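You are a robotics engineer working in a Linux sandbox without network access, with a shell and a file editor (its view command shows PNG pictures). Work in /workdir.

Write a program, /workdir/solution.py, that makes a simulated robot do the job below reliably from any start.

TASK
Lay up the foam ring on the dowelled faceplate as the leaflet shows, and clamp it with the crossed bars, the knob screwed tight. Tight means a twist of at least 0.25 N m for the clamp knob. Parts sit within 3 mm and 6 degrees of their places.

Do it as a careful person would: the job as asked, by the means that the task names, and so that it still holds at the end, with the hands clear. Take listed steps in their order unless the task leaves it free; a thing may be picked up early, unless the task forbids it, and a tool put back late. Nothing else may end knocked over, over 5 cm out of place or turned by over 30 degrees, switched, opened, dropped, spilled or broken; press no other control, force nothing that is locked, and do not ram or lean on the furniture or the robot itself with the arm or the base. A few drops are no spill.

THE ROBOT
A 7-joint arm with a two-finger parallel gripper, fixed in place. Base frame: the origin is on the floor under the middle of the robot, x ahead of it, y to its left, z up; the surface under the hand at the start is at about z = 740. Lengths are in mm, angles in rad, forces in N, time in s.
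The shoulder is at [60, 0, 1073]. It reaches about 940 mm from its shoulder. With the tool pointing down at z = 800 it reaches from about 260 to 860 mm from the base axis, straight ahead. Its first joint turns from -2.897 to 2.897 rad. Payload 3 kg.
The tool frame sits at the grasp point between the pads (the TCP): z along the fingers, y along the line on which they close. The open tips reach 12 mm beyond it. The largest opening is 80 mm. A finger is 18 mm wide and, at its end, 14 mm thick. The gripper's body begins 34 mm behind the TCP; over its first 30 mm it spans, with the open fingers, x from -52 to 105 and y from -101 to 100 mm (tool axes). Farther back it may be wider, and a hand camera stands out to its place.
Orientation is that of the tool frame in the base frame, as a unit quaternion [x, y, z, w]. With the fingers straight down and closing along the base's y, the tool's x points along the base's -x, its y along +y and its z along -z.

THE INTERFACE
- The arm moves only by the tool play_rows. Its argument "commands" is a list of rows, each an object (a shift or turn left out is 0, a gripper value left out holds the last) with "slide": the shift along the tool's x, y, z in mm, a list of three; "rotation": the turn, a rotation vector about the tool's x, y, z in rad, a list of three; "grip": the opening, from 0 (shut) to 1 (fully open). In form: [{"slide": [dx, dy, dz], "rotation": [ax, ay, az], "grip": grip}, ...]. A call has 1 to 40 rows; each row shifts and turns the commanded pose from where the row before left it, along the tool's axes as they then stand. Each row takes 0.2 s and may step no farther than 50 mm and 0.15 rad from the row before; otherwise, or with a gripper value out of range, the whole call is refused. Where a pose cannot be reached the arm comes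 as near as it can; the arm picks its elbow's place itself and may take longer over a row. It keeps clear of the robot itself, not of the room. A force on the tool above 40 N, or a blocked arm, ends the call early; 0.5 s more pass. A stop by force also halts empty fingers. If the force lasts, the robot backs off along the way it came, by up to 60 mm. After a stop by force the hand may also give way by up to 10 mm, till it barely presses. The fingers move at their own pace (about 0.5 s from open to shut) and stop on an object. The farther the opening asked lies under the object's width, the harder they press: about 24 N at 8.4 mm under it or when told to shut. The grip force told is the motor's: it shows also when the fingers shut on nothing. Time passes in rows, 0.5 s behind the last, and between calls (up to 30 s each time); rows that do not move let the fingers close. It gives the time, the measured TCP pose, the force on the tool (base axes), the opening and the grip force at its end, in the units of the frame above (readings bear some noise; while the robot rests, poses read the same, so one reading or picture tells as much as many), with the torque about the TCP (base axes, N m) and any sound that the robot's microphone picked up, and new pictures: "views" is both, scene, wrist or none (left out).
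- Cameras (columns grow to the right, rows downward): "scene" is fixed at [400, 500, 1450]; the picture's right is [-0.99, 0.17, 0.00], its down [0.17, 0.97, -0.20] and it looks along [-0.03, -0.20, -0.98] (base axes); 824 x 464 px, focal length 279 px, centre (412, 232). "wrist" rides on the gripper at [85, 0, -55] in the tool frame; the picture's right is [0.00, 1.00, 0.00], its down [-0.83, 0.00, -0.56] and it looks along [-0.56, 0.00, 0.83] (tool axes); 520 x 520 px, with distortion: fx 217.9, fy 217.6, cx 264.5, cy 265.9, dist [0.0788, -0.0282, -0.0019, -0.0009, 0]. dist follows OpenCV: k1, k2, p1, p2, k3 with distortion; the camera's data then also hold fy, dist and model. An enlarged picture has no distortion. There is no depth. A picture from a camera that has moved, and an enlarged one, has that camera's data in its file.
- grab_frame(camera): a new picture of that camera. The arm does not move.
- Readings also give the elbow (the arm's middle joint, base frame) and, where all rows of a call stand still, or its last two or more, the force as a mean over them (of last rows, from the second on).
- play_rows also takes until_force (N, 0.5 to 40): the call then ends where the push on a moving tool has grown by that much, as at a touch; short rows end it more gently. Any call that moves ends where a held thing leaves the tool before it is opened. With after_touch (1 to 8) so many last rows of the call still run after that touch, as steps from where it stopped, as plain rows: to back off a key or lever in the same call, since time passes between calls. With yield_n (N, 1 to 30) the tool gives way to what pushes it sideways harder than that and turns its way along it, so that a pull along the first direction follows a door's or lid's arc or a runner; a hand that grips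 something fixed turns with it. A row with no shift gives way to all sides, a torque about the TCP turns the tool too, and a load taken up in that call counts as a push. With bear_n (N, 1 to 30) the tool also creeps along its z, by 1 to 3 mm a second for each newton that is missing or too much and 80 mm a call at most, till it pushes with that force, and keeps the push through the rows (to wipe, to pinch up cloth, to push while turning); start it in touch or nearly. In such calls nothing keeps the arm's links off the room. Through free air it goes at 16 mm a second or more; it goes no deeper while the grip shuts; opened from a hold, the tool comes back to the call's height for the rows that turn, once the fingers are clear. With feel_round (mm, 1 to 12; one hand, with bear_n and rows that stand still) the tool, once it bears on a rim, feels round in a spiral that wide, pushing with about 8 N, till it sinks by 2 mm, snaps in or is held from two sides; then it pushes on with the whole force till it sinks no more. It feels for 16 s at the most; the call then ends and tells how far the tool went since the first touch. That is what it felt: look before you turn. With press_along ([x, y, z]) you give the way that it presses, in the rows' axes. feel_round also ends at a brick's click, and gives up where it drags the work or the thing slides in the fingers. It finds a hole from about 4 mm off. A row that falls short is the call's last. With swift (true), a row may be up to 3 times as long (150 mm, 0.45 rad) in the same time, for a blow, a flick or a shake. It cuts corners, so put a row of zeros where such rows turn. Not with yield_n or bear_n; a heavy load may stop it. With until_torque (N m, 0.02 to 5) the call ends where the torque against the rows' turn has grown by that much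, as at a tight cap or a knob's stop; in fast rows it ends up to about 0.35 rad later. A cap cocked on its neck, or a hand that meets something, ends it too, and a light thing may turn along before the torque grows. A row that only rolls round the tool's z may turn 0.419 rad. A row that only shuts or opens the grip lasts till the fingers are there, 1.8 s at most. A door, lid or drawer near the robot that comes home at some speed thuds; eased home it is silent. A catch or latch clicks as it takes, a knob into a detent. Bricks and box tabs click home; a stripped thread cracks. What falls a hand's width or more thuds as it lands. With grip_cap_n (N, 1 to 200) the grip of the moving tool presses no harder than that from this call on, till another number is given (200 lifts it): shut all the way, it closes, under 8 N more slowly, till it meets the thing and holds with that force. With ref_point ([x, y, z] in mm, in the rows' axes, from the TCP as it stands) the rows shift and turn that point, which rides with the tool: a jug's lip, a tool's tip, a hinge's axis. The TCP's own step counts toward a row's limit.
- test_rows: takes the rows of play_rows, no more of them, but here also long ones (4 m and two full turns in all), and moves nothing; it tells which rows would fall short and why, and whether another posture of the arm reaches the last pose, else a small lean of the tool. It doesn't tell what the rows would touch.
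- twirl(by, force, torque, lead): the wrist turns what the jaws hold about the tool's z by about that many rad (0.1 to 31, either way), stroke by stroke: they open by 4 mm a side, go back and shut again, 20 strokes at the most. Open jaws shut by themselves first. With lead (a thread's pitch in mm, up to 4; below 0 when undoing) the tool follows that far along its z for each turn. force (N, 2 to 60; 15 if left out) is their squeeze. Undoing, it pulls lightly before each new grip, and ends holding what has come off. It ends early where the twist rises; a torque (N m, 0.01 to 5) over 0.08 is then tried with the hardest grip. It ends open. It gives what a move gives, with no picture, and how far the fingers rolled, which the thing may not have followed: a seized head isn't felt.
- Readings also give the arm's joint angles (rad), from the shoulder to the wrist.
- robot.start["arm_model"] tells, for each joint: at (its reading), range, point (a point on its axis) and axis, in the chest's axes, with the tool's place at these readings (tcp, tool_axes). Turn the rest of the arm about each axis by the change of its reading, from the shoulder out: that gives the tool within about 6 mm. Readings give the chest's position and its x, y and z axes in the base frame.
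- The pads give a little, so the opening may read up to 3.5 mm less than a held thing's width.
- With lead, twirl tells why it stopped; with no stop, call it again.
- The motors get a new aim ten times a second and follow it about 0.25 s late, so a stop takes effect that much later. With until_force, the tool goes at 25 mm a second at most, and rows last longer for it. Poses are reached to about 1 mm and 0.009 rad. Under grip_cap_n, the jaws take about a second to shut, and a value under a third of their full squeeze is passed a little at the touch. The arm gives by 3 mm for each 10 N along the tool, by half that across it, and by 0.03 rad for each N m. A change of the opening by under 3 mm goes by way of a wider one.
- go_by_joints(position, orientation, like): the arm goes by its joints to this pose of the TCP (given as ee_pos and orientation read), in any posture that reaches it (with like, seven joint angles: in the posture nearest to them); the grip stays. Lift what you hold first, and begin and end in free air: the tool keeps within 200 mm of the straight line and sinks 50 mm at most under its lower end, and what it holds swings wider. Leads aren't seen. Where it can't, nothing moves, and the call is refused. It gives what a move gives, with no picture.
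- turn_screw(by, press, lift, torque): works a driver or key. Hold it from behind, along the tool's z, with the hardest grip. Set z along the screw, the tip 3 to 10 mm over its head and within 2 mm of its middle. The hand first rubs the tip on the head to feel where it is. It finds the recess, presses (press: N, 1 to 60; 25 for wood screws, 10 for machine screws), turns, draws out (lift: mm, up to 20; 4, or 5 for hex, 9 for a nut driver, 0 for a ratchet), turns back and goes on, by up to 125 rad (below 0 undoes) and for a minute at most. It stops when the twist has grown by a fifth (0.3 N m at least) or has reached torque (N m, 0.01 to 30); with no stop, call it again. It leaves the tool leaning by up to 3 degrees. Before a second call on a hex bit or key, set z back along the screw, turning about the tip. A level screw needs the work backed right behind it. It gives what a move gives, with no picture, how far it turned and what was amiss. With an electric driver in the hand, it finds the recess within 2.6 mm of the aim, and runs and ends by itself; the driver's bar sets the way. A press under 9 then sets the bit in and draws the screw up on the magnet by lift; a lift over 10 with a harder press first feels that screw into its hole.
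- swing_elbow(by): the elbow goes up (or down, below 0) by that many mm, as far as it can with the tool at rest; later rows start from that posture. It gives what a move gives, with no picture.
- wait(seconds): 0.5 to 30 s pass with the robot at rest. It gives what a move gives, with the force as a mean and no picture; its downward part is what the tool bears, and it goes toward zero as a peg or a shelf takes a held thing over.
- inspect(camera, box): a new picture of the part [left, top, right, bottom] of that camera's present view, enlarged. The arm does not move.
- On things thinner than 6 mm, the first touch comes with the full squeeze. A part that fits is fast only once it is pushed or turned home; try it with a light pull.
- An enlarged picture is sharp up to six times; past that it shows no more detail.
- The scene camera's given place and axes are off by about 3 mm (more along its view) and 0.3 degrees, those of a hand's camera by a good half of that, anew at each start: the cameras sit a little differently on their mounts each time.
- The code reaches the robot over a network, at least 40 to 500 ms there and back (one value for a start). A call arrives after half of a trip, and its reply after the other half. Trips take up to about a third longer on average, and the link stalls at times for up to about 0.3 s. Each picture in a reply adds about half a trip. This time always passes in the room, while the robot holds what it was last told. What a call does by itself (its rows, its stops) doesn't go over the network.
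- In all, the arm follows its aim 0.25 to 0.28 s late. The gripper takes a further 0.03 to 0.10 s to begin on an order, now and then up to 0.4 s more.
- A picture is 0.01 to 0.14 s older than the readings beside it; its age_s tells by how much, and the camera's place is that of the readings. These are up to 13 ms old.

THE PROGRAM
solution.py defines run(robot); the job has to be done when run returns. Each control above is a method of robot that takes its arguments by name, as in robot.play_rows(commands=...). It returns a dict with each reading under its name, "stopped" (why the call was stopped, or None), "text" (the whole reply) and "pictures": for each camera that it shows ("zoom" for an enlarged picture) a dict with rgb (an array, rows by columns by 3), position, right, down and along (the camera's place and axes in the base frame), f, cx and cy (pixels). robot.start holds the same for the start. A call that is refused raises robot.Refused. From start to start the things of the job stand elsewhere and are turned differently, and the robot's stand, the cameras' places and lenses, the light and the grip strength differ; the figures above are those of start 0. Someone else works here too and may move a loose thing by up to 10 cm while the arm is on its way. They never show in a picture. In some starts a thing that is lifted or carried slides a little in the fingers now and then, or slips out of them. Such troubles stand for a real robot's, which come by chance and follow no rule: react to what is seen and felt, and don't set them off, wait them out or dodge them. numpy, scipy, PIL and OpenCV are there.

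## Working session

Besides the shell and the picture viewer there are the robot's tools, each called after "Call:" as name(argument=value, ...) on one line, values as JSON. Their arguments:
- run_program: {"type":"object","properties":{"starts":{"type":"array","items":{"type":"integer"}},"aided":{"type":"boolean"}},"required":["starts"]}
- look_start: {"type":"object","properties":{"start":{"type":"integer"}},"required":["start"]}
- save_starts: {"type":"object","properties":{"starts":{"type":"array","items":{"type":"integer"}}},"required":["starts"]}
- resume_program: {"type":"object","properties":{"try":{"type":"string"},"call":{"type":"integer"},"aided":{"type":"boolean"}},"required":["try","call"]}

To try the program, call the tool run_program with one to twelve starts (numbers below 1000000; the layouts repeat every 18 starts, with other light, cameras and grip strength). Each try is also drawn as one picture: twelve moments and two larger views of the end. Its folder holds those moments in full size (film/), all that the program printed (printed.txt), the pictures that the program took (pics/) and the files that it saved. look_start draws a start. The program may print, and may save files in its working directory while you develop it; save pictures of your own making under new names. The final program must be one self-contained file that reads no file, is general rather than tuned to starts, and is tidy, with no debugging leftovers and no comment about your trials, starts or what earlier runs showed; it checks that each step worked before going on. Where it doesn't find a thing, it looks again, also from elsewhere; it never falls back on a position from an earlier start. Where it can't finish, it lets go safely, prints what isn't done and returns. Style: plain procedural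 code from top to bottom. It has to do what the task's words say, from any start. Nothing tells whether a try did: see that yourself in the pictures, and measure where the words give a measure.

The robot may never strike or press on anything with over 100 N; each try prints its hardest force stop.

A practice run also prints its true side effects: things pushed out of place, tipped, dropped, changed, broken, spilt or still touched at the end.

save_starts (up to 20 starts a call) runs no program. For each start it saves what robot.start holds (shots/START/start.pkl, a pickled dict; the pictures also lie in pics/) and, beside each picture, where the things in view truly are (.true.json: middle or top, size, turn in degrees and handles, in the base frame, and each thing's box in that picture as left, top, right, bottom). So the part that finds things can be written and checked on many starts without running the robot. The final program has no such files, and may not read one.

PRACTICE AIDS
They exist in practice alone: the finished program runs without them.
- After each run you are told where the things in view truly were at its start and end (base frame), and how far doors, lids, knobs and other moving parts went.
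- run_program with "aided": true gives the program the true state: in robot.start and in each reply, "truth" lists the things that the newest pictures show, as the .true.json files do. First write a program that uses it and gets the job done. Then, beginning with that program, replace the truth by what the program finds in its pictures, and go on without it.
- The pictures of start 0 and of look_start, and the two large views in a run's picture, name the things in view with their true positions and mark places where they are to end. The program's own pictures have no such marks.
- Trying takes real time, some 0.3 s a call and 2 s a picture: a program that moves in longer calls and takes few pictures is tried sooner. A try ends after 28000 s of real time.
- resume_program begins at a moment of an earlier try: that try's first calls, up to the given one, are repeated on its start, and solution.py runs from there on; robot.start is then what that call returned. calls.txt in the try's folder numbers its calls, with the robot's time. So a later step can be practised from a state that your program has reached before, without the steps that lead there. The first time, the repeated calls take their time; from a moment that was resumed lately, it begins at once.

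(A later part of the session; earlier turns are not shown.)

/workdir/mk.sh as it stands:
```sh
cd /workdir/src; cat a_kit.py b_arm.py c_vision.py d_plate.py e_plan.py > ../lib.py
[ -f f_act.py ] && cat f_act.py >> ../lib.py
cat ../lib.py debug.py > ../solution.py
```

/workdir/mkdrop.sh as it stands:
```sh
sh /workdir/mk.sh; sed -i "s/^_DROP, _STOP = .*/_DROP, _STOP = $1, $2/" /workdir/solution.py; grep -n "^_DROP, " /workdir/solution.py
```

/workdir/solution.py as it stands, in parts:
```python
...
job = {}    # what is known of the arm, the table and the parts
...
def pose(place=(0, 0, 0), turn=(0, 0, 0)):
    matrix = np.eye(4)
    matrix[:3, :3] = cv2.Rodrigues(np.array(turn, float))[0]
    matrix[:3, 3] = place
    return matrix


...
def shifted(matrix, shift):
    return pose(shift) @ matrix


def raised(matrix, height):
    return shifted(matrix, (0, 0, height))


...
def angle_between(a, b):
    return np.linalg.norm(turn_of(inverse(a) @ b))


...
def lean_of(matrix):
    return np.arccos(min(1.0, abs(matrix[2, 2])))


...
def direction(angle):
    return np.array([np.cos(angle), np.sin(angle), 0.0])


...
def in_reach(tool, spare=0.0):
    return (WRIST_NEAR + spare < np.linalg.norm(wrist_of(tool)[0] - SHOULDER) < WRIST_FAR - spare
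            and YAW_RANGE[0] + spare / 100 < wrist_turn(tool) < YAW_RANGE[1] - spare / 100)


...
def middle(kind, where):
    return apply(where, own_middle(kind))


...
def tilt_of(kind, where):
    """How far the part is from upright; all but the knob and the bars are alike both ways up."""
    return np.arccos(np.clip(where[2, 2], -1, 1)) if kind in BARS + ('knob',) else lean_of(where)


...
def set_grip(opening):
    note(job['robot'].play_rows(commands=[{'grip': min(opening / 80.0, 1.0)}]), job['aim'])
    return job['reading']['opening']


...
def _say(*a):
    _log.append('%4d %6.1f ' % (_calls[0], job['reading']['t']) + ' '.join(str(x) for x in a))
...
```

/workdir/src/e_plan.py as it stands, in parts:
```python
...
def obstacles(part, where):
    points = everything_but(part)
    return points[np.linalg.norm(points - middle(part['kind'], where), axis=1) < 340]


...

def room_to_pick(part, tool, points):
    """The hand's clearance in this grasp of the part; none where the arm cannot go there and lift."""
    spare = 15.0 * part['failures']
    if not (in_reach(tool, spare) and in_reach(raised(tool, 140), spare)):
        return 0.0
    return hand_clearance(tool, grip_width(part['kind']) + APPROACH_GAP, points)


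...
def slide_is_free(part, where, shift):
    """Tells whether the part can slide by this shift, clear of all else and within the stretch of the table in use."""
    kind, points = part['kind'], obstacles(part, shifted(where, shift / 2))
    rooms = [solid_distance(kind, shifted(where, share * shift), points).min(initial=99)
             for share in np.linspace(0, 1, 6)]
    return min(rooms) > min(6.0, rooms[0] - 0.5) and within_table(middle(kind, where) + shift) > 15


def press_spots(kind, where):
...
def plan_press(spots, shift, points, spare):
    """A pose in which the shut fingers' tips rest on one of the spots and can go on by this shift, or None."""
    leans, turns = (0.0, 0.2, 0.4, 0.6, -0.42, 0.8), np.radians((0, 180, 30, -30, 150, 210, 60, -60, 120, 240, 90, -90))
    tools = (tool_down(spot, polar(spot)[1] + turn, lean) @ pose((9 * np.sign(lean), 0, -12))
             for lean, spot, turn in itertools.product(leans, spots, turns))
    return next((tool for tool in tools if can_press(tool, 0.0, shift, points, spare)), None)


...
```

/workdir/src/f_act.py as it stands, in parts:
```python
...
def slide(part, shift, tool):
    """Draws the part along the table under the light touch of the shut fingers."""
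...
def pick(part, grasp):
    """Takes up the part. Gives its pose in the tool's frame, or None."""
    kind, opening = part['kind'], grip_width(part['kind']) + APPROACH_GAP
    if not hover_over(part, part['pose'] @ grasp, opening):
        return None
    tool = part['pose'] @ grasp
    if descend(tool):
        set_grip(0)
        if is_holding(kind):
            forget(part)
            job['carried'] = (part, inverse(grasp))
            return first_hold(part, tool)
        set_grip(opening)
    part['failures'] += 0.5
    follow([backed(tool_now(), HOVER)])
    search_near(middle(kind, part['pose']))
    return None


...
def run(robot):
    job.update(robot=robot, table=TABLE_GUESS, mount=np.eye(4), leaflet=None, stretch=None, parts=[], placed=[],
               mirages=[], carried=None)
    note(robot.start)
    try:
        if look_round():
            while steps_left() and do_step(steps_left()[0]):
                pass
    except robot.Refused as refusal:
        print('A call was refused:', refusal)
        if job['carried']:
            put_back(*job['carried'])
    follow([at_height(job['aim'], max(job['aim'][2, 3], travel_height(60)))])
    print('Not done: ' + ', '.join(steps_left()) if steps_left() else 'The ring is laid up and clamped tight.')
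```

View /workdir/pics/v.png

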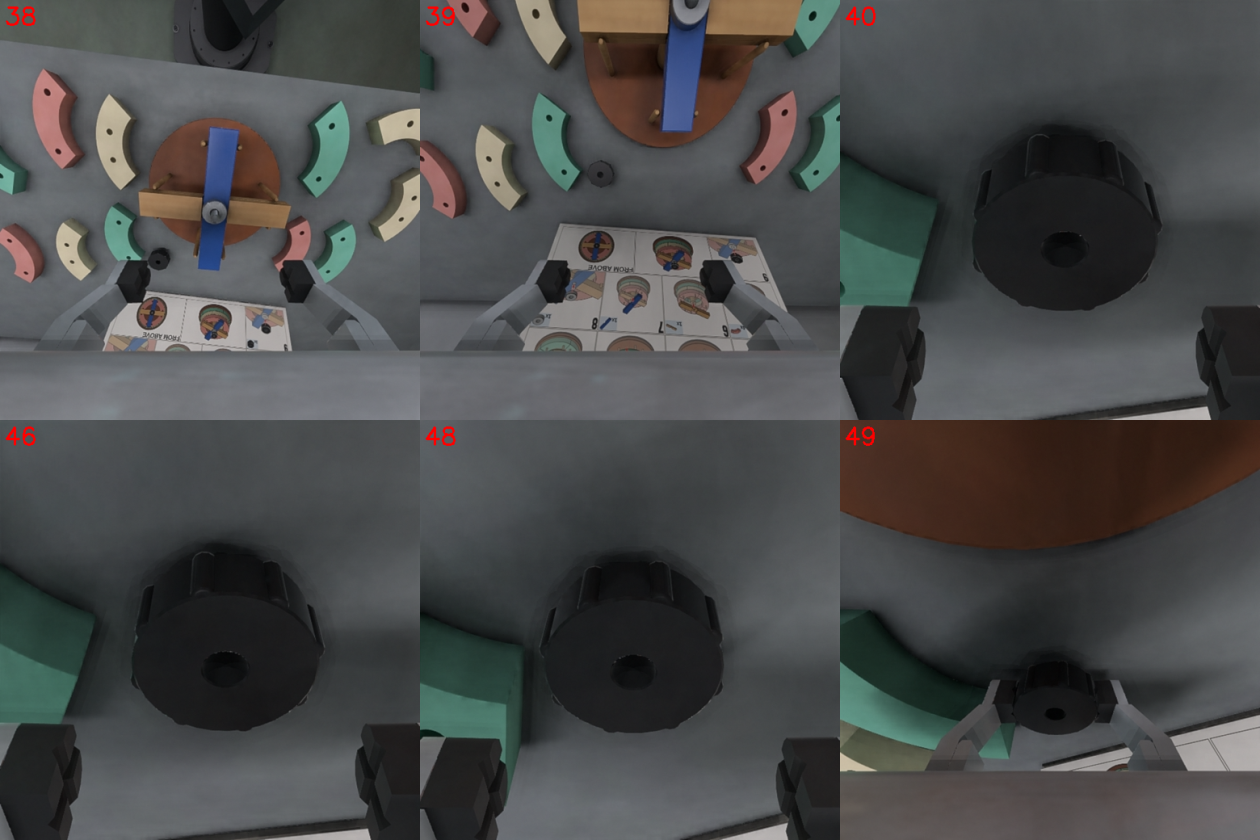

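```bash
cd /workdir; grep -v "  fit " runs/042_start126/log.txt | cut -c1-200 | grep -B4 -A3 "SHORT" | head -60; grep -h " slide " runs/0[2-4]*/log.txt | awk '{print $4, $NF}' | sort | uniq -c
```

```text
 195  331.8 VIEW 44 seen_on_seat
 195  331.8 do_step cream True ==========
 198  346.2 VIEW 45 look_closely
 199  349.1 creep True z 783.9 err [ 0.18 -0.18  1.21] rot [-1.85 -0.75  1.26] F [0.5, 0.2, 0.2]
 200  351.4 follow SHORT z 779.7 err [-0.12 -0.98  7.01] rot [-1.11 -2.6   1.26] F [-0.7, -0.7, 2.6] | stopped in row 9: the force on the tool passed its
 200  351.4 creep False z 779.7 err [-0.12 -0.98  7.01] rot [-1.11 -2.6   1.26] F [-0.7, -0.7, 2.6]
 201  353.1 follow SHORT z 777.4 err [-42.2  43.2  -1.3] rot [-0.75  1.85 -0.  ] F [-0.1, -0.8, -0.4] | stopped in row 6: the force on the tool passed its
 205  357.6 VIEW 46 look_over
 205  357.6 update_parts missing [] n 9
 205  357.6 slide cream [ 49.5 -49.5   0. ] lean 0.00
 207  375.4 VIEW 47 look_closely
 208  378.2 creep True z 783.0 err [ 0.86 -0.38  0.31] rot [ 3.34 -2.98  3.72] F [0.8, -0.2, -0.5]
 209  380.5 creep False z 777.3 err [0.86 0.12 4.61] rot [ 3.34 -2.98  3.72] F [-1.0, 0.5, 0.1]
 210  382.5 follow SHORT z 777.4 err [-0.3 10.2  1.1] rot [-1.49  3.72 -2.6 ] F [0.2, 0.0, -0.3] | stopped in row 8: the force on the tool passed its
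 214  387.1 VIEW 48 look_over
 214  387.1 update_parts missing [] n 9
 214  387.1 slide cream [ -0. -28.   0.] lean 0.00
     16 blue 0.00
      5 blue 0.20
      2 blue 0.60
      3 cream 0.00
      4 cream 0.60
      1 green 0.40
     30 knob 0.00
      1 knob 0.20
      3 knob 0.40
      5 pink 0.40
      2 pink 0.60
      2 plain 0.20
     11 plain 0.40
      4 plain 0.60
     10 prop 0.00
      1 prop 0.20
     12 prop 0.40
```

```bash
cd /workdir; python3 - <<'E'
import glob,re,collections
c=collections.Counter()
for f in sorted(glob.glob('runs/0[2-4]*/log.txt')):
    L=[l for l in open(f) if '  fit ' not in l]
    for i,l in enumerate(L):
        m=re.search(r' slide (\w+) .* lean (\S+)',l)
        if m:
            j=i-1
            while j>0 and 'look_closely' not in L[j]: j-=1
            seg=L[j:i]
            hard=[s for s in seg if 'passed its' in s]
            did=any('creep' in s for s in seg)
            c[(m[1],m[2],did,len(hard)>0)]+=1
            if hard: print(f,m[1],m[2],[re.sub(r'rot.*\|','',h.strip())[:130] for h in hard])
for k in sorted(c): print(k,c[k])
E
grep -l "passed its" runs/0[3-4]*/log.txt | wc -l; grep -c "passed its" runs/0[3-4]*/log.txt | grep -v ":0"
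```

```text
runs/028_start10/log.txt knob 0.00 ['660 1224.3 follow SHORT z 780.4 err [-8.7  0.7  1.3]  stopped in row 3: the force on the tool passed its']
runs/028_start12/log.txt knob 0.00 ['529 1049.1 follow SHORT z 780.2 err [-7.4 -0.5  0.8]  stopped in row 3: the force on the tool passed its']
runs/028_start12/log.txt knob 0.00 ['543 1115.1 follow SHORT z 781.0 err [-7.1  0.1  1.7]  stopped in row 3: the force on the tool passed its']
runs/028_start17/log.txt knob 0.00 ['601 1318.7 follow SHORT z 780.3 err [-3.41 -1.41  1.  ]  stopped in row 3: the force on the tool passed its']
runs/028_start17/log.txt knob 0.00 ['685 1719.4 follow SHORT z 780.4 err [-3.8 -0.7  1.1]  stopped in row 3: the force on the tool passed its']
runs/028_start4/log.txt knob 0.00 ['544  950.6 follow SHORT z 780.1 err [-4.7  0.4  0.7]  stopped in row 3: the force on the tool passed its']
runs/038_start123/log.txt prop 0.00 ['67  172.1 follow SHORT z 785.0 err [ 5.4 -6.1  1. ]  stopped in row 7: the force on the tool passed its']
runs/042_start126/log.txt cream 0.00 ['200  351.4 follow SHORT z 779.7 err [-0.12 -0.98  7.01]  stopped in row 9: the force on the tool passed its', '201  353.1 follow SHORT z 777.4 err [-42.2  43.2  -1.3]  stopped in row 6: the force on the tool passed its']
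runs/042_start126/log.txt cream 0.00 ['210  382.5 follow SHORT z 777.4 err [-0.3 10.2  1.1]  stopped in row 8: the force on the tool passed its']
('blue', '0.00', False, False) 4
('blue', '0.00', True, False) 12
('blue', '0.20', True, False) 5
('blue', '0.60', True, False) 2
('cream', '0.00', True, False) 1
('cream', '0.00', True, True) 2
('cream', '0.60', True, False) 4
('green', '0.40', False, False) 1
('knob', '0.00', False, False) 1
('knob', '0.00', True, False) 23
('knob', '0.00', True, True) 6
('knob', '0.20', False, False) 1
('knob', '0.40', False, False) 1
('knob', '0.40', True, False) 2
('pink', '0.40', False, False) 1
('pink', '0.40', True, False) 4
('pink', '0.60', False, False) 1
('pink', '0.60', True, False) 1
('plain', '0.20', True, False) 2
('plain', '0.40', False, False) 2
('plain', '0.40', True, False) 9
('plain', '0.60', True, False) 4
('prop', '0.00', False, False) 2
('prop', '0.00', True, False) 7
('prop', '0.00', True, True) 1
('prop', '0.20', False, False) 1
('prop', '0.40', False, False) 4
('prop', '0.40', True, False) 8
2
runs/038_start123/log.txt:1
runs/042_start126/log.txt:3
```

```bash
cd /workdir; python3 - <<'E'
import re
p='src/e_plan.py'; s=open(p).read()
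s=s.replace("leans, turns = (0.0, 0.2, 0.4, 0.6, -0.42, 0.8), np.radians","leans, turns = (0.2, 0.4, 0.6, -0.42, 0.8, 0.0), np.radians")
old='''    """The hand's clearance in this grasp of the part; none where the arm cannot go there and lift."""
    spare = 15.0 * part['failures']
    if not (in_reach(tool, spare) and in_reach(raised(tool, 140), spare)):
        return 0.0
'''
new='''    """The hand's clearance in this grasp of the part; none where the arm cannot go there and lift."""
    spare = 15.0 * part['failures']
    if not (in_reach(tool, spare) and in_reach(raised(tool, 140), spare)) or was_blocked(tool):
        return 0.0
'''
assert old in s
s=s.replace(old,new)
old='def room_to_pick(part, tool, points):'
new='''def was_blocked(tool):
    """Tells whether the hand has twice been stopped on its way down to about this pose."""
    return sum(np.linalg.norm(tool[:3, 3] - other[:3, 3]) < 8 and angle_between(tool, other) < 0.35
               for other in job['blocked']) > 1


def room_to_pick(part, tool, points):'''
s=s.replace(old,new)
open(p,'w').write(s)
p='src/f_act.py'; s=open(p).read()
old='''        set_grip(opening)
    part['failures'] += 0.5
'''
new='''        set_grip(opening)
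    else:
        job['blocked'].append(tool)
    part['failures'] += 0.5
'''
assert old in s
s=s.replace(old,new)
s=s.replace("mirages=[], carried=None)","mirages=[], blocked=[], carried=None)")
open(p,'w').write(s)
E
cat > hook_slide.py <<'E'

_lr = look_round
def look_round():
    _lr()
    for kind in ('knob', 'washer', 'prop', 'cream', 'pink', 'green', 'blue', 'knob', 'cream', 'plain', 'knob'):
        for part in [p for p in job['parts'] if p['kind'] == kind][:1]:
            where = part['pose']
            for angle in np.random.permutation(16) * np.pi / 8:
                shift = 28 * direction(angle)
                if slide_is_free(part, where, shift):
                    tool = plan_press(press_spots(kind, where), shift, obstacles(part, shifted(where, shift / 2)), 5)
                    if tool is not None:
                        m0 = middle(kind, where)
                        slide(part, shift, tool)
                        near = min((p for p in job['parts'] if p['kind'] == kind), key=lambda p: np.linalg.norm(middle(kind, p['pose']) - m0), default=None)
                        _say('RESULT', kind, shift, None if near is None else (middle(kind, near['pose']) - m0, round(float(tilt_of(kind, near['pose'])), 2)), 'lean %.2f' % lean_of(tool))
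                        break
    return False
E
sh mkdrop.sh "[]" 99; cat hook_slide.py >> solution.py; cat mkfirst.sh; cat hook_hang2.py
```

```text
1915:_DROP, _STOP = [], 99
sh /workdir/mkdrop.sh "$2" 99; sed -i "s/^_FIRST = None/_FIRST = '$1'/" /workdir/solution.py

_fetch = fetch
_provoked = set()
def fetch(kind):
    if kind in ('cream', 'pink') and len(job['placed']) not in _provoked:
        _provoked.add(len(job['placed']))
        for name, other in job['placed']:
            free = [s for s in free_seats(kind, np.eye(4)) if name == kind and angle_between(s, other) < 2]
            if free:
                side = np.sign(yaw_of(inverse(free[0]) @ other))
                where = job['plate'] @ other
                others = everything_but(None)
                others = others[solid_distance(kind, where, others) > 0.5]
                _say('PROVOKE', pull_outward(kind, where, 0.55 * side, 0.55 * side, others))
    return _fetch(kind)
```

Call:
run_program(starts=[0,5,10])

```text
start 0: the program ran to its end; ended at 286 s after 114 calls; force stops 0; side effects: none; picture: runs/049_start0/film.png
truly, at the start (base frame, mm): green foam segment middle [352.0, 443.0, 752.0], turned 0.0 degrees; green foam segment middle [553.0, 540.0, 752.0], turned -1.0 degrees; green foam segment middle [310.0, -194.0, 752.0], turned 85.0 degrees; green foam segment middle [538.0, 75.0, 752.0], turned -179.0 degrees; cream foam segment middle [350.0, 530.0, 752.0], turned 2.0 degrees; cream foam segment middle [559.0, 643.0, 752.0], turned -13.0 degrees; cream foam segment middle [361.0, 90.0, 752.0], turned 179.0 degrees; cream foam segment middle [535.0, -10.0, 752.0], turned 179.0 degrees; pink foam segment middle [367.0, 639.0, 752.0], turned -17.0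 degrees; pink foam segment middle [530.0, 436.0, 752.0], turned 3.0 degrees; pink foam segment middle [369.0, -9.0, 752.0], turned 176.0 degrees; pink foam segment middle [449.0, -88.0, 752.0], turned 178.0 degrees; centre prop middle [673.0, 355.0, 777.0], turned -169.0 degrees; plain clamp bar middle [414.0, 787.0, 750.0], turned -176.0 degrees; blue clamp bar middle [573.0, -245.0, 750.0], turned -82.0 degrees; thick washer middle [584.0, 148.0, 745.0], turned -115.0 degrees
truly, at the end (base frame, mm): green foam segment middle [352.0, 443.0, 752.0], turned 0.0 degrees; green foam segment middle [540.0, 553.0, 752.0], turned -1.0 degrees; green foam segment middle [310.0, -194.0, 752.0], turned 85.0 degrees; green foam segment middle [538.0, 75.0, 752.0], turned -179.0 degrees; cream foam segment middle [322.0, 562.0, 752.0], turned 2.0 degrees; cream foam segment middle [559.0, 643.0, 752.0], turned -13.0 degrees; cream foam segment middle [361.0, 90.0, 752.0], turned 179.0 degrees; cream foam segment middle [535.0, -10.0, 752.0], turned 179.0 degrees; pink foam segment middle [367.0, 639.0, 752.0], turned -17.0 degrees; pink foam segment middle [521.0, 457.0, 752.0], turned 3.0 degrees; pink foam segment middle [369.0, -9.0, 752.0], turned 176.0 degrees; pink foam segment middle [449.0, -88.0, 752.0], turned 178.0 degrees; centre prop middle [673.0, 355.0, 777.0], turned -167.0 degrees; plain clamp bar middle [400.0, 773.0, 750.0], turned -175.0 degrees; thick washer middle [563.0, 138.0, 745.0], turned -115.0 degrees; clamp knob middle [602.0, 270.0, 754.0], turned 100.0 degrees
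Not done: prop, green, green, green, green, cream, cream, cream, cream, pink, pink, pink, pink, plain, blue, washer, knob
cpu 50 views 33 placed 0

start 5: the program ran to its end; ended at 298 s after 114 calls; force stops 0; side effects: none; picture: runs/049_start5/film.png
truly, at the start (base frame, mm): green foam segment middle [413.0, 376.0, 752.0], turned 0.0 degrees; green foam segment middle [594.0, 497.0, 752.0], turned 0.0 degrees; green foam segment middle [479.0, -168.0, 752.0], turned 15.0 degrees; green foam segment middle [591.0, 24.0, 752.0], turned 180.0 degrees; cream foam segment middle [402.0, 491.0, 752.0], turned -174.0 degrees; cream foam segment middle [653.0, 588.0, 752.0], turned 6.0 degrees; cream foam segment middle [395.0, 29.0, 752.0], turned 179.0 degrees; cream foam segment middle [588.0, -65.0, 752.0], turned 177.0 degrees; pink foam segment middle [460.0, 727.0, 752.0], turned -161.0 degrees; pink foam segment middle [582.0, 401.0, 752.0], turned -3.0 degrees; pink foam segment middle [415.0, -59.0, 752.0], turned 175.0 degrees; pink foam segment middle [755.0, -73.0, 752.0], turned 17.0 degrees; centre prop middle [703.0, 213.0, 777.0], turned 162.0 degrees; plain clamp bar middle [419.0, 633.0, 750.0], turned 4.0 degrees; blue clamp bar middle [528.0, -285.0, 750.0], turned 163.0 degrees; thick washer middle [711.0, 105.0, 745.0], turned -112.0 degrees
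truly, at the end (base frame, mm): green foam segment middle [413.0, 376.0, 752.0], turned 0.0 degrees; green foam segment middle [594.0, 497.0, 752.0], turned 0.0 degrees; green foam segment middle [464.0, -169.0, 752.0], turned 15.0 degrees; green foam segment middle [591.0, 24.0, 752.0], turned 180.0 degrees; cream foam segment middle [424.0, 459.0, 752.0], turned -173.0 degrees; cream foam segment middle [653.0, 588.0, 752.0], turned 6.0 degrees; cream foam segment middle [395.0, 29.0, 752.0], turned 179.0 degrees; cream foam segment middle [588.0, -65.0, 752.0], turned 177.0 degrees; pink foam segment middle [460.0, 727.0, 752.0], turned -161.0 degrees; pink foam segment middle [582.0, 401.0, 752.0], turned -3.0 degrees; pink foam segment middle [425.0, -69.0, 752.0], turned 175.0 degrees; pink foam segment middle [755.0, -73.0, 752.0], turned 17.0 degrees; centre prop middle [703.0, 213.0, 777.0], turned 162.0 degrees; plain clamp bar middle [410.0, 624.0, 750.0], turned 4.0 degrees; blue clamp bar middle [529.0, -278.0, 750.0], turned 164.0 degrees; thick washer middle [702.0, 85.0, 745.0], turned -112.0 degrees
Not done: prop, green, green, green, green, cream, cream, cream, cream, pink, pink, pink, pink, plain, blue, washer, knob
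cpu 50 views 33 placed 0

start 10: the program ran to its end; ended at 272 s after 118 calls; force stops 0; side effects: none; picture: runs/049_start10/film.png
truly, at the start (base frame, mm): green foam segment middle [248.0, 460.0, 752.0], turned 47.0 degrees; green foam segment middle [320.0, 648.0, 752.0], turned 43.0 degrees; green foam segment middle [654.0, 53.0, 752.0], turned -124.0 degrees; green foam segment middle [671.0, 348.0, 752.0], turned 52.0 degrees; cream foam segment middle [158.0, 532.0, 752.0], turned 41.0 degrees; cream foam segment middle [266.0, 714.0, 752.0], turned 43.0 degrees; cream foam segment middle [547.0, 222.0, 752.0], turned -135.0 degrees; cream foam segment middle [742.0, 269.0, 752.0], turned -131.0 degrees; pink foam segment middle [21.0, 606.0, 752.0], turned -49.0 degrees; pink foam segment middle [370.0, 576.0, 752.0], turned 49.0 degrees; pink foam segment middle [571.0, 136.0, 752.0], turned -134.0 degrees; pink foam segment middle [746.0, -45.0, 752.0], turned 62.0 degrees; centre prop middle [413.0, 723.0, 777.0], turned 83.0 degrees; plain clamp bar middle [92.0, 740.0, 750.0], turned 95.0 degrees; blue clamp bar middle [880.0, 138.0, 750.0], turned -5.0 degrees; thick washer middle [534.0, 561.0, 745.0], turned 37.0 degrees
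truly, at the end (base frame, mm): green foam segment middle [248.0, 460.0, 752.0], turned 47.0 degrees; green foam segment middle [321.0, 667.0, 752.0], turned 43.0 degrees; green foam segment middle [654.0, 53.0, 752.0], turned -124.0 degrees; green foam segment middle [671.0, 348.0, 752.0], turned 52.0 degrees; cream foam segment middle [160.0, 517.0, 752.0], turned 41.0 degrees; cream foam segment middle [266.0, 714.0, 752.0], turned 43.0 degrees; cream foam segment middle [547.0, 222.0, 752.0], turned -135.0 degrees; cream foam segment middle [742.0, 269.0, 752.0], turned -131.0 degrees; pink foam segment middle [21.0, 606.0, 752.0], turned -49.0 degrees; pink foam segment middle [363.0, 595.0, 752.0], turned 49.0 degrees; pink foam segment middle [571.0, 136.0, 752.0], turned -134.0 degrees; pink foam segment middle [746.0, -45.0, 752.0], turned 62.0 degrees; centre prop middle [413.0, 723.0, 777.0], turned 81.0 degrees; plain clamp bar middle [105.0, 727.0, 750.0], turned 95.0 degrees; blue clamp bar middle [892.0, 149.0, 750.0], turned -7.0 degrees; thick washer middle [515.0, 580.0, 745.0], turned 37.0 degrees
Not done: prop, green, green, green, green, cream, cream, cream, cream, pink, pink, pink, pink, plain, blue, washer, knob
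cpu 49 views 33 placed 0
```

```bash
cd /workdir; grep -h RESULT runs/049_*/log.txt | cut -c12-150; grep -v "  fit " runs/049_start5/log.txt | cut -c1-150 | sed -n 18,62p
```

```text
 RESULT knob [28.  0.  0.] (array([16.27, -3.42,  0.  ]), 0.0) lean 0.20
 RESULT washer [-25.87 -10.72   0.  ] (array([-20.7 ,  -9.51,   0.  ]), 0.0) lean 0.20
 RESULT prop [-28.   0.   0.] (array([0.02, 0.12, 0.  ]), 0.0) lean 0.20
 RESULT cream [-25.87  10.72   0.  ] (array([-18.63,   8.36,   0.  ]), 0.0) lean 0.20
 RESULT pink [-10.72  25.87   0.  ] (array([-8.84, 21.08,  0.  ]), 0.0) lean 0.20
 RESULT green [-19.8  19.8   0. ] (array([-13.03,  12.98,   0.  ]), 0.0) lean 0.20
 RESULT blue [-25.87 -10.72   0.  ] (array([-16.21,  -8.91,   0.  ]), 0.0) lean 0.20
 RESULT knob [25.87 10.72  0.  ] (array([23.51,  9.63,  0.  ]), 0.0) lean 0.20
 RESULT cream [-10.72  25.87   0.  ] (array([-9.32, 23.48,  0.  ]), 0.0) lean 0.20
 RESULT plain [-19.8 -19.8   0. ] (array([-13.39, -14.38,   0.  ]), 0.0) lean 0.40
 RESULT knob [-19.8  19.8   0. ] (array([-19.89,  19.47,   0.  ]), 0.0) lean 0.20
 RESULT knob [ 25.87 -10.72   0.  ] (array([21.54, -9.71,  0.  ]), 0.0) lean 0.20
 RESULT washer [-19.8  19.8   0. ] (array([-18.97,  19.32,   0.  ]), 0.0) lean 0.20
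 RESULT prop [-10.72  25.87   0.  ] (array([ 0.35, -0.17,  0.  ]), 0.0) lean 0.40
 RESULT cream [ 25.87 -10.72   0.  ] (array([19.81, -8.1 ,  0.  ]), 0.0) lean 0.20
 RESULT pink [-10.72  25.87   0.  ] (array([-7.03, 19.31,  0.  ]), 0.0) lean 0.20
 RESULT green [ 0. 28.  0.] (array([-0.03, 18.68,  0.  ]), 0.0) lean 0.20
 RESULT blue [19.8 19.8  0. ] (array([12.63, 11.38,  0.  ]), 0.0) lean 0.20
 RESULT knob [19.8 19.8  0. ] (array([17.48, 18.98,  0.  ]), 0.0) lean 0.42
 RESULT cream [-25.87 -10.72   0.  ] (array([-18.57,  -6.91,   0.  ]), 0.0) lean 0.20
 RESULT plain [ 19.8 -19.8   0. ] (array([ 12.57, -12.37,   0.  ]), 0.0) lean 0.20
 RESULT knob [-19.8  19.8   0. ] (array([-17.16,  19.63,   0.  ]), 0.0) lean 0.42
 RESULT knob [ -0. -28.   0.] (array([ -0.29, -15.48,   0.  ]), 0.0) lean 0.20
 RESULT washer [-10.72 -25.87   0.  ] (array([ -8.12, -20.54,   0.  ]), 0.0) lean 0.00
 RESULT prop [-28.   0.   0.] (array([-0.27, -0.09,  0.  ]), 0.0) lean 0.20
 RESULT cream [ 19.8 -19.8   0. ] (array([ 13.96, -13.55,   0.  ]), 0.0) lean 0.20
 RESULT pink [ 19.8 -19.8   0. ] (array([ 9.55, -9.78,  0.  ]), 0.0) lean 0.20
 RESULT green [-28.   0.   0.] (array([-15.46,  -0.88,   0.  ]), 0.0) lean 0.20
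 RESULT blue [ 0. 28.  0.] (array([1.36, 6.67, 0.  ]), 0.0) lean 0.20
 RESULT knob [ 10.72 -25.87   0.  ] (array([ 10.67, -23.64,   0.  ]), 0.0) lean 0.20
 RESULT cream [ 10.72 -25.87   0.  ] (array([  8.16, -19.14,   0.  ]), 0.0) lean 0.20
 RESULT plain [-19.8 -19.8   0. ] (array([-9.1 , -8.82,  0.  ]), 0.0) lean 0.20
 RESULT knob [-10.72 -25.87   0.  ] (array([ -9.69, -25.7 ,   0.  ]), 0.0) lean 0.20
  25   73.6 creep False z 781.8 err [-0.35 -3.03  4.88] rot [0.64 0.43 4.69] F [1.0, -0.3, -0.6]
  29   79.7 VIEW 12 look_over
  29   79.7 update_parts missing [] n 17
  29   79.7 slide knob [ -0. -28.   0.] lean 0.20
  29   79.7 RESULT knob [ -0. -28.   0.] (array([ -0.29, -15.48,   0.  ]), 0.0) lean 0.20
  31   87.8 VIEW 13 look_closely
  32   91.6 creep True z 766.5 err [-0.72  0.14 -0.87] rot [-0.36 -1.97  0.72] F [0.0, 0.2, -0.1]
  33   94.1 creep False z 762.2 err [-0.22  0.54  4.83] rot [-0.36 -1.97  0.72] F [-0.2, 0.1, 0.3]
  38  103.0 VIEW 14 look_over
  38  103.0 update_parts missing [] n 17
  38  103.0 slide washer [-10.72 -25.87   0.  ] lean 0.00
  38  103.0 RESULT washer [-10.72 -25.87   0.  ] (array([ -8.12, -20.54,   0.  ]), 0.0) lean 0.00
  40  110.0 VIEW 15 look_closely
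  41  113.8 creep True z 834.4 err [ 0.31 -1.38  0.48] rot [-0.44  0.88 -0.97] F [0.5, -0.2, -0.2]
  42  116.2 creep False z 828.8 err [-0.59 -0.58  4.88] rot [-0.44  0.88 -0.97] F [-0.4, -0.7, -0.7]
  46  122.2 VIEW 16 look_over
  46  122.2 update_parts missing [] n 17
  46  122.2 slide prop [-28.   0.   0.] lean 0.20
  46  122.2 RESULT prop [-28.   0.   0.] (array([-0.27, -0.09,  0.  ]), 0.0) lean 0.20
  48  130.6 VIEW 17 look_closely
  49  134.4 creep True z 784.6 err [-1.23 -0.04  0.68] rot [-4.52 -1.88 -5.05] F [-0.3, -1.1, 0.1]
  50  137.0 creep False z 778.8 err [-1.43 -0.24  4.88] rot [-4.34 -1.78 -3.28] F [0.9, 0.4, 0.2]
  54  143.2 VIEW 18 look_over
  54  143.2 update_parts missing [] n 17
  54  143.2 slide cream [ 19.8 -19.8   0. ] lean 0.20
  54  143.2 RESULT cream [ 19.8 -19.8   0. ] (array([ 13.96, -13.55,   0.  ]), 0.0) lean 0.20
  56  151.9 VIEW 19 look_closely
  57  155.7 creep True z 782.3 err [ 1.19  0.27 -1.62] rot [-0.54 -0.81  2.09] F [0.4, -0.8, 0.8]
  58  157.9 creep False z 778.9 err [0.79 0.37 4.98] rot [-0.54 -0.81  2.09] F [0.0, 0.2, 0.4]
  63  166.0 VIEW 20 look_over
  63  166.0 update_parts missing [] n 17
  63  166.0 slide pink [ 19.8 -19.8   0. ] lean 0.20
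  63  166.0 RESULT pink [ 19.8 -19.8   0. ] (array([ 9.55, -9.78,  0.  ]), 0.0) lean 0.20
  65  172.4 VIEW 21 look_closely
  66  176.4 creep True z 783.5 err [-0.29 -0.97 -0.42] rot [-2.71  0.24 -5.25] F [0.0, 0.0, 0.4]
  67  178.8 creep False z 778.9 err [ 0.41 -2.37  4.98] rot [-1.96 -0.1   2.94] F [0.2, 0.9, -0.1]
  71  185.1 VIEW 22 look_over
  71  185.1 update_parts missing [] n 17
  71  185.1 slide green [-28.   0.   0.] lean 0.20
  71  185.1 RESULT green [-28.   0.   0.] (array([-15.46,  -0.88,   0.  ]), 0.0) lean 0.20
  73  192.2 VIEW 23 look_closely
  74  196.2 creep True z 777.3 err [-0.09 -0.48 -1.62] rot [-1.4   3.84  1.37] F [0.4, 0.1, 0.4]
  75  198.6 creep False z 773.8 err [-0.39  0.72  4.88] rot [-1.4   3.84  1.37] F [-0.6, -0.1, 0.2]
  80  206.8 VIEW 24 look_over
  80  206.8 update_parts missing [] n 17
```

```bash
cd /workdir; sh mkdrop.sh "[]" 13; cat hook_hang2.py >> solution.py
```

```text
1915:_DROP, _STOP = [], 13
```

Call:
run_program(starts=[1,4,7,13])

```text
start 1: the program ran to its end; ended at 897 s after 457 calls; force stops 0; side effects: none; picture: runs/050_start1/film.png
truly, at the start (base frame, mm): green foam segment middle [172.0, 521.0, 752.0], turned 57.0 degrees; green foam segment middle [265.0, 745.0, 752.0], turned 41.0 degrees; green foam segment middle [573.0, 154.0, 752.0], turned -138.0 degrees; green foam segment middle [581.0, 401.0, 752.0], turned -136.0 degrees; cream foam segment middle [120.0, 608.0, 752.0], turned 44.0 degrees; cream foam segment middle [148.0, 790.0, 752.0], turned -112.0 degrees; cream foam segment middle [445.0, 279.0, 752.0], turned -144.0 degrees; cream foam segment middle [684.0, 342.0, 752.0], turned 74.0 degrees; pink foam segment middle [27.0, 639.0, 752.0], turned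 50.0 degrees; pink foam segment middle [323.0, 658.0, 752.0], turned 48.0 degrees; pink foam segment middle [495.0, 198.0, 752.0], turned -135.0 degrees; pink foam segment middle [797.0, 113.0, 752.0], turned 43.0 degrees; centre prop middle [494.0, 632.0, 777.0], turned 64.0 degrees; plain clamp bar middle [-75.0, 762.0, 750.0], turned -71.0 degrees; blue clamp bar middle [682.0, 152.0, 750.0], turned 45.0 degrees; thick washer middle [449.0, 581.0, 745.0], turned -96.0 degrees
truly, at the end (base frame, mm): green foam segment middle [361.0, 368.0, 774.0], turned 180.0 degrees; green foam segment middle [284.0, 445.0, 774.0], turned 90.0 degrees; green foam segment middle [438.0, 446.0, 774.0], turned -90.0 degrees; green foam segment middle [360.0, 523.0, 774.0], turned 0.0 degrees; cream foam segment middle [413.0, 393.0, 799.0], turned -135.0 degrees; cream foam segment middle [307.0, 392.0, 799.0], turned 135.0 degrees; cream foam segment middle [414.0, 499.0, 799.0], turned -45.0 degrees; cream foam segment middle [307.0, 499.0, 799.0], turned 45.0 degrees; pink foam segment middle [288.0, 445.0, 824.0], turned 89.0 degrees; pink foam segment middle [361.0, 519.0, 824.0], turned 0.0 degrees; pink foam segment middle [434.0, 445.0, 824.0], turned -89.0 degrees; pink foam segment middle [361.0, 372.0, 824.0], turned -180.0 degrees; centre prop middle [360.0, 446.0, 799.0], turned 154.0 degrees; plain clamp bar middle [-75.0, 762.0, 750.0], turned -71.0 degrees; blue clamp bar middle [682.0, 152.0, 750.0], turned 45.0 degrees; thick washer middle [449.0, 581.0, 745.0], turned -96.0 degrees
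Not done: plain, blue, washer, knob
cpu 74 views 74 placed 13

start 4: the program ran to its end; ended at 1051 s after 522 calls; force stops 0; side effects: none; picture: runs/050_start4/film.png
truly, at the start (base frame, mm): green foam segment middle [399.0, 451.0, 752.0], turned -3.0 degrees; green foam segment middle [650.0, 545.0, 752.0], turned 13.0 degrees; green foam segment middle [400.0, -94.0, 752.0], turned -179.0 degrees; green foam segment middle [590.0, 42.0, 752.0], turned 178.0 degrees; cream foam segment middle [417.0, 538.0, 752.0], turned 0.0 degrees; cream foam segment middle [656.0, 651.0, 752.0], turned -4.0 degrees; cream foam segment middle [392.0, 83.0, 752.0], turned 178.0 degrees; cream foam segment middle [589.0, -41.0, 752.0], turned 178.0 degrees; pink foam segment middle [455.0, 636.0, 752.0], turned 5.0 degrees; pink foam segment middle [585.0, 433.0, 752.0], turned 3.0 degrees; pink foam segment middle [415.0, -13.0, 752.0], turned -177.0 degrees; pink foam segment middle [595.0, -172.0, 752.0], turned -95.0 degrees; centre prop middle [661.0, 237.0, 777.0], turned -92.0 degrees; plain clamp bar middle [421.0, 726.0, 750.0], turned -166.0 degrees; blue clamp bar middle [425.0, -240.0, 750.0], turned 75.0 degrees; thick washer middle [712.0, 93.0, 745.0], turned -18.0 degrees
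truly, at the end (base frame, mm): green foam segment middle [416.0, 205.0, 774.0], turned 135.0 degrees; green foam segment middle [415.0, 314.0, 774.0], turned 45.0 degrees; green foam segment middle [524.0, 315.0, 774.0], turned -45.0 degrees; green foam segment middle [525.0, 205.0, 774.0], turned -135.0 degrees; cream foam segment middle [470.0, 185.0, 799.0], turned -180.0 degrees; cream foam segment middle [546.0, 260.0, 799.0], turned -90.0 degrees; cream foam segment middle [395.0, 260.0, 799.0], turned 90.0 degrees; cream foam segment middle [470.0, 336.0, 799.0], turned 0.0 degrees; pink foam segment middle [418.0, 208.0, 824.0], turned 135.0 degrees; pink foam segment middle [418.0, 312.0, 824.0], turned 44.0 degrees; pink foam segment middle [522.0, 208.0, 824.0], turned -135.0 degrees; pink foam segment middle [521.0, 311.0, 824.0], turned -45.0 degrees; centre prop middle [471.0, 260.0, 799.0], turned -44.0 degrees; plain clamp bar middle [421.0, 726.0, 750.0], turned -166.0 degrees; blue clamp bar middle [425.0, -240.0, 750.0], turned 75.0 degrees; thick washer middle [712.0, 93.0, 745.0], turned -18.0 degrees
Not done: plain, blue, washer, knob
cpu 81 views 83 placed 13

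start 7: the program ran to its end; ended at 1047 s after 470 calls; force stops 0; side effects: none; picture: runs/050_start7/film.png
truly, at the start (base frame, mm): green foam segment middle [326.0, 443.0, 752.0], turned 3.0 degrees; green foam segment middle [592.0, 545.0, 752.0], turned -16.0 degrees; green foam segment middle [363.0, -106.0, 752.0], turned 174.0 degrees; green foam segment middle [536.0, 78.0, 752.0], turned 173.0 degrees; cream foam segment middle [343.0, 530.0, 752.0], turned -1.0 degrees; cream foam segment middle [533.0, 694.0, 752.0], turned -10.0 degrees; cream foam segment middle [329.0, 77.0, 752.0], turned 180.0 degrees; cream foam segment middle [553.0, -12.0, 752.0], turned -177.0 degrees; pink foam segment middle [335.0, 643.0, 752.0], turned -30.0 degrees; pink foam segment middle [519.0, 440.0, 752.0], turned -7.0 degrees; pink foam segment middle [310.0, -9.0, 752.0], turned 2.0 degrees; pink foam segment middle [560.0, -134.0, 752.0], turned -160.0 degrees; centre prop middle [578.0, 233.0, 777.0], turned 5.0 degrees; plain clamp bar middle [360.0, 793.0, 750.0], turned -174.0 degrees; blue clamp bar middle [400.0, -248.0, 750.0], turned -10.0 degrees; thick washer middle [575.0, 299.0, 745.0], turned 86.0 degrees
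truly, at the end (base frame, mm): green foam segment middle [366.0, 205.0, 774.0], turned 136.0 degrees; green foam segment middle [366.0, 315.0, 774.0], turned 45.0 degrees; green foam segment middle [475.0, 315.0, 774.0], turned -45.0 degrees; green foam segment middle [475.0, 205.0, 774.0], turned -135.0 degrees; cream foam segment middle [344.0, 260.0, 799.0], turned 90.0 degrees; cream foam segment middle [421.0, 184.0, 799.0], turned 180.0 degrees; cream foam segment middle [496.0, 260.0, 799.0], turned -90.0 degrees; cream foam segment middle [420.0, 335.0, 799.0], turned 0.0 degrees; pink foam segment middle [472.0, 312.0, 824.0], turned -45.0 degrees; pink foam segment middle [368.0, 311.0, 824.0], turned 44.0 degrees; pink foam segment middle [368.0, 208.0, 824.0], turned 135.0 degrees; pink foam segment middle [472.0, 208.0, 824.0], turned -134.0 degrees; centre prop middle [420.0, 261.0, 799.0], turned -41.0 degrees; plain clamp bar middle [360.0, 793.0, 750.0], turned -174.0 degrees; blue clamp bar middle [400.0, -248.0, 750.0], turned -10.0 degrees; thick washer middle [575.0, 299.0, 745.0], turned 86.0 degrees
Not done: plain, blue, washer, knob
cpu 83 views 78 placed 13

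start 13: the program ran to its end; ended at 1487 s after 660 calls; force stops 0; side effects: none; picture: runs/050_start13/film.png
truly, at the start (base frame, mm): green foam segment middle [172.0, 444.0, 752.0], turned 50.0 degrees; green foam segment middle [247.0, 651.0, 752.0], turned 45.0 degrees; green foam segment middle [622.0, 73.0, 752.0], turned -113.0 degrees; green foam segment middle [574.0, 335.0, 752.0], turned -127.0 degrees; cream foam segment middle [42.0, 505.0, 752.0], turned 129.0 degrees; cream foam segment middle [101.0, 628.0, 752.0], turned 43.0 degrees; cream foam segment middle [439.0, 211.0, 752.0], turned -134.0 degrees; cream foam segment middle [681.0, 289.0, 752.0], turned -133.0 degrees; pink foam segment middle [23.0, 785.0, 752.0], turned 47.0 degrees; pink foam segment middle [310.0, 579.0, 752.0], turned 40.0 degrees; pink foam segment middle [489.0, 127.0, 752.0], turned -138.0 degrees; pink foam segment middle [780.0, 221.0, 752.0], turned 50.0 degrees; centre prop middle [335.0, 744.0, 777.0], turned 88.0 degrees; plain clamp bar middle [67.0, 697.0, 750.0], turned 45.0 degrees; blue clamp bar middle [773.0, 25.0, 750.0], turned -152.0 degrees; thick washer middle [432.0, 539.0, 745.0], turned -174.0 degrees
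truly, at the end (base frame, mm): green foam segment middle [283.0, 375.0, 774.0], turned 90.0 degrees; green foam segment middle [361.0, 297.0, 774.0], turned 180.0 degrees; green foam segment middle [362.0, 452.0, 774.0], turned 0.0 degrees; green foam segment middle [438.0, 375.0, 774.0], turned -90.0 degrees; cream foam segment middle [307.0, 428.0, 799.0], turned 44.0 degrees; cream foam segment middle [307.0, 321.0, 799.0], turned 135.0 degrees; cream foam segment middle [414.0, 321.0, 799.0], turned -135.0 degrees; cream foam segment middle [414.0, 428.0, 799.0], turned -45.0 degrees; pink foam segment middle [434.0, 375.0, 824.0], turned -89.0 degrees; pink foam segment middle [287.0, 375.0, 824.0], turned 90.0 degrees; pink foam segment middle [361.0, 448.0, 824.0], turned 0.0 degrees; pink foam segment middle [361.0, 302.0, 824.0], turned 180.0 degrees; centre prop middle [361.0, 375.0, 799.0], turned 132.0 degrees; plain clamp bar middle [67.0, 697.0, 750.0], turned 45.0 degrees; thick washer middle [432.0, 539.0, 745.0], turned -174.0 degrees; clamp knob middle [549.0, 500.0, 754.0], turned -137.0 degrees
Not done: plain, blue, washer, knob
cpu 139 views 105 placed 13
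```

```bash
cd /workdir; for d in runs/050_*; do echo "== $d"; grep -E "PULL|DRAG|SETTLE|NOT SEATED|SHORT|FALLEN|SLID" $d/log.txt | awk '/PROVOKE/{next} {print}' | cut -c1-90 | awk '{ if ($3=="pull_outward") printf "P%s(%s) ", substr($5,1,1), $7; else if ($3=="drag_outward") printf "D "; else if ($3=="is_seated") printf "| "; else print $0 }'; echo; done
```

```text
== runs/050_start1
  70  140.0 find_parts FALLEN green [(array([169.9 , 522.39, 765.65]), 0.0, 0.99), (array(
PT(812) PT(812) PT(812) PT(812) PT(812) | PT(812) PT(812) PT(834) | D D D | PT(812) PT(812) PT(834)  336  697.5 settle SETTLE True
PT(837) PT(837) PT(837) PT(837) PT(837) 
== runs/050_start13
 118  202.2 fit_held SLID green shift [ 3.07 -0.27  1.87] turn [ 0.2  -0.2   2.17] met 0.9
| PF(787) D PF(787) D PF(809) D  151  321.1 settle SETTLE True
 162  343.4 fit_held SLID cream shift [ 3.32 -1.9   1.29] turn [ 0.15 -5.08 -4.55] met 0.9
PT(812) | PT(812) PT(834) | D D | PT(812) PT(834) | D D | PT(812) PT(834) | D D  317  700.8 settle SETTLE True
PT(812) PT(812) PT(812) PT(812) | PT(812) PT(812) PT(834) | D D D | PT(812) PT(812) PT(834) | D D D | PT(812) PT(812) PT(834) | D D D  541 1271.5 settle SETTLE True
PT(837) PT(837) PT(837)  613 1403.0 fit_held SLID pink shift [ 1.01 -0.65  6.95] turn [ 0.19 -0.22  0.01] met 0.94
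PT(837) PT(837) 
== runs/050_start4
PT(812) | PT(812) PT(834)  205  346.8 settle SETTLE True
PT(812) PT(812) | PT(812) PT(834)  258  470.2 settle SETTLE True
PT(812) PT(812) | PT(812) PF(812) D PT(834) | D D D | PT(812) PF(812) D PT(834) | D D D  397  848.4 settle SETTLE True
PT(837) PT(837) PT(837) PT(837) PT(837) 
== runs/050_start7
| PF(787) D PF(809) D  131  300.0 settle SETTLE True
 165  365.2 fit_held SLID cream shift [0.23 1.   0.3 ] turn [-0.12 -4.7  -0.67] met 1.00
PT(812)  199  428.7 fit_held SLID cream shift [-4.67 -0.16  1.29] turn [-0.14 -0.69  0.23] met 0.9
PT(812) PT(812) | PF(812) D PT(834) | D D  281  636.2 settle SETTLE True
PT(812) PT(812) | PT(812) PT(812) PT(834)  343  804.7 settle SETTLE True
 354  828.8 fit_held SLID pink shift [-3.64 -0.31 -0.02] turn [-0.21  4.46  1.26] met 0.98
PT(837) PT(837) PT(837) PT(837) PT(837) 
```

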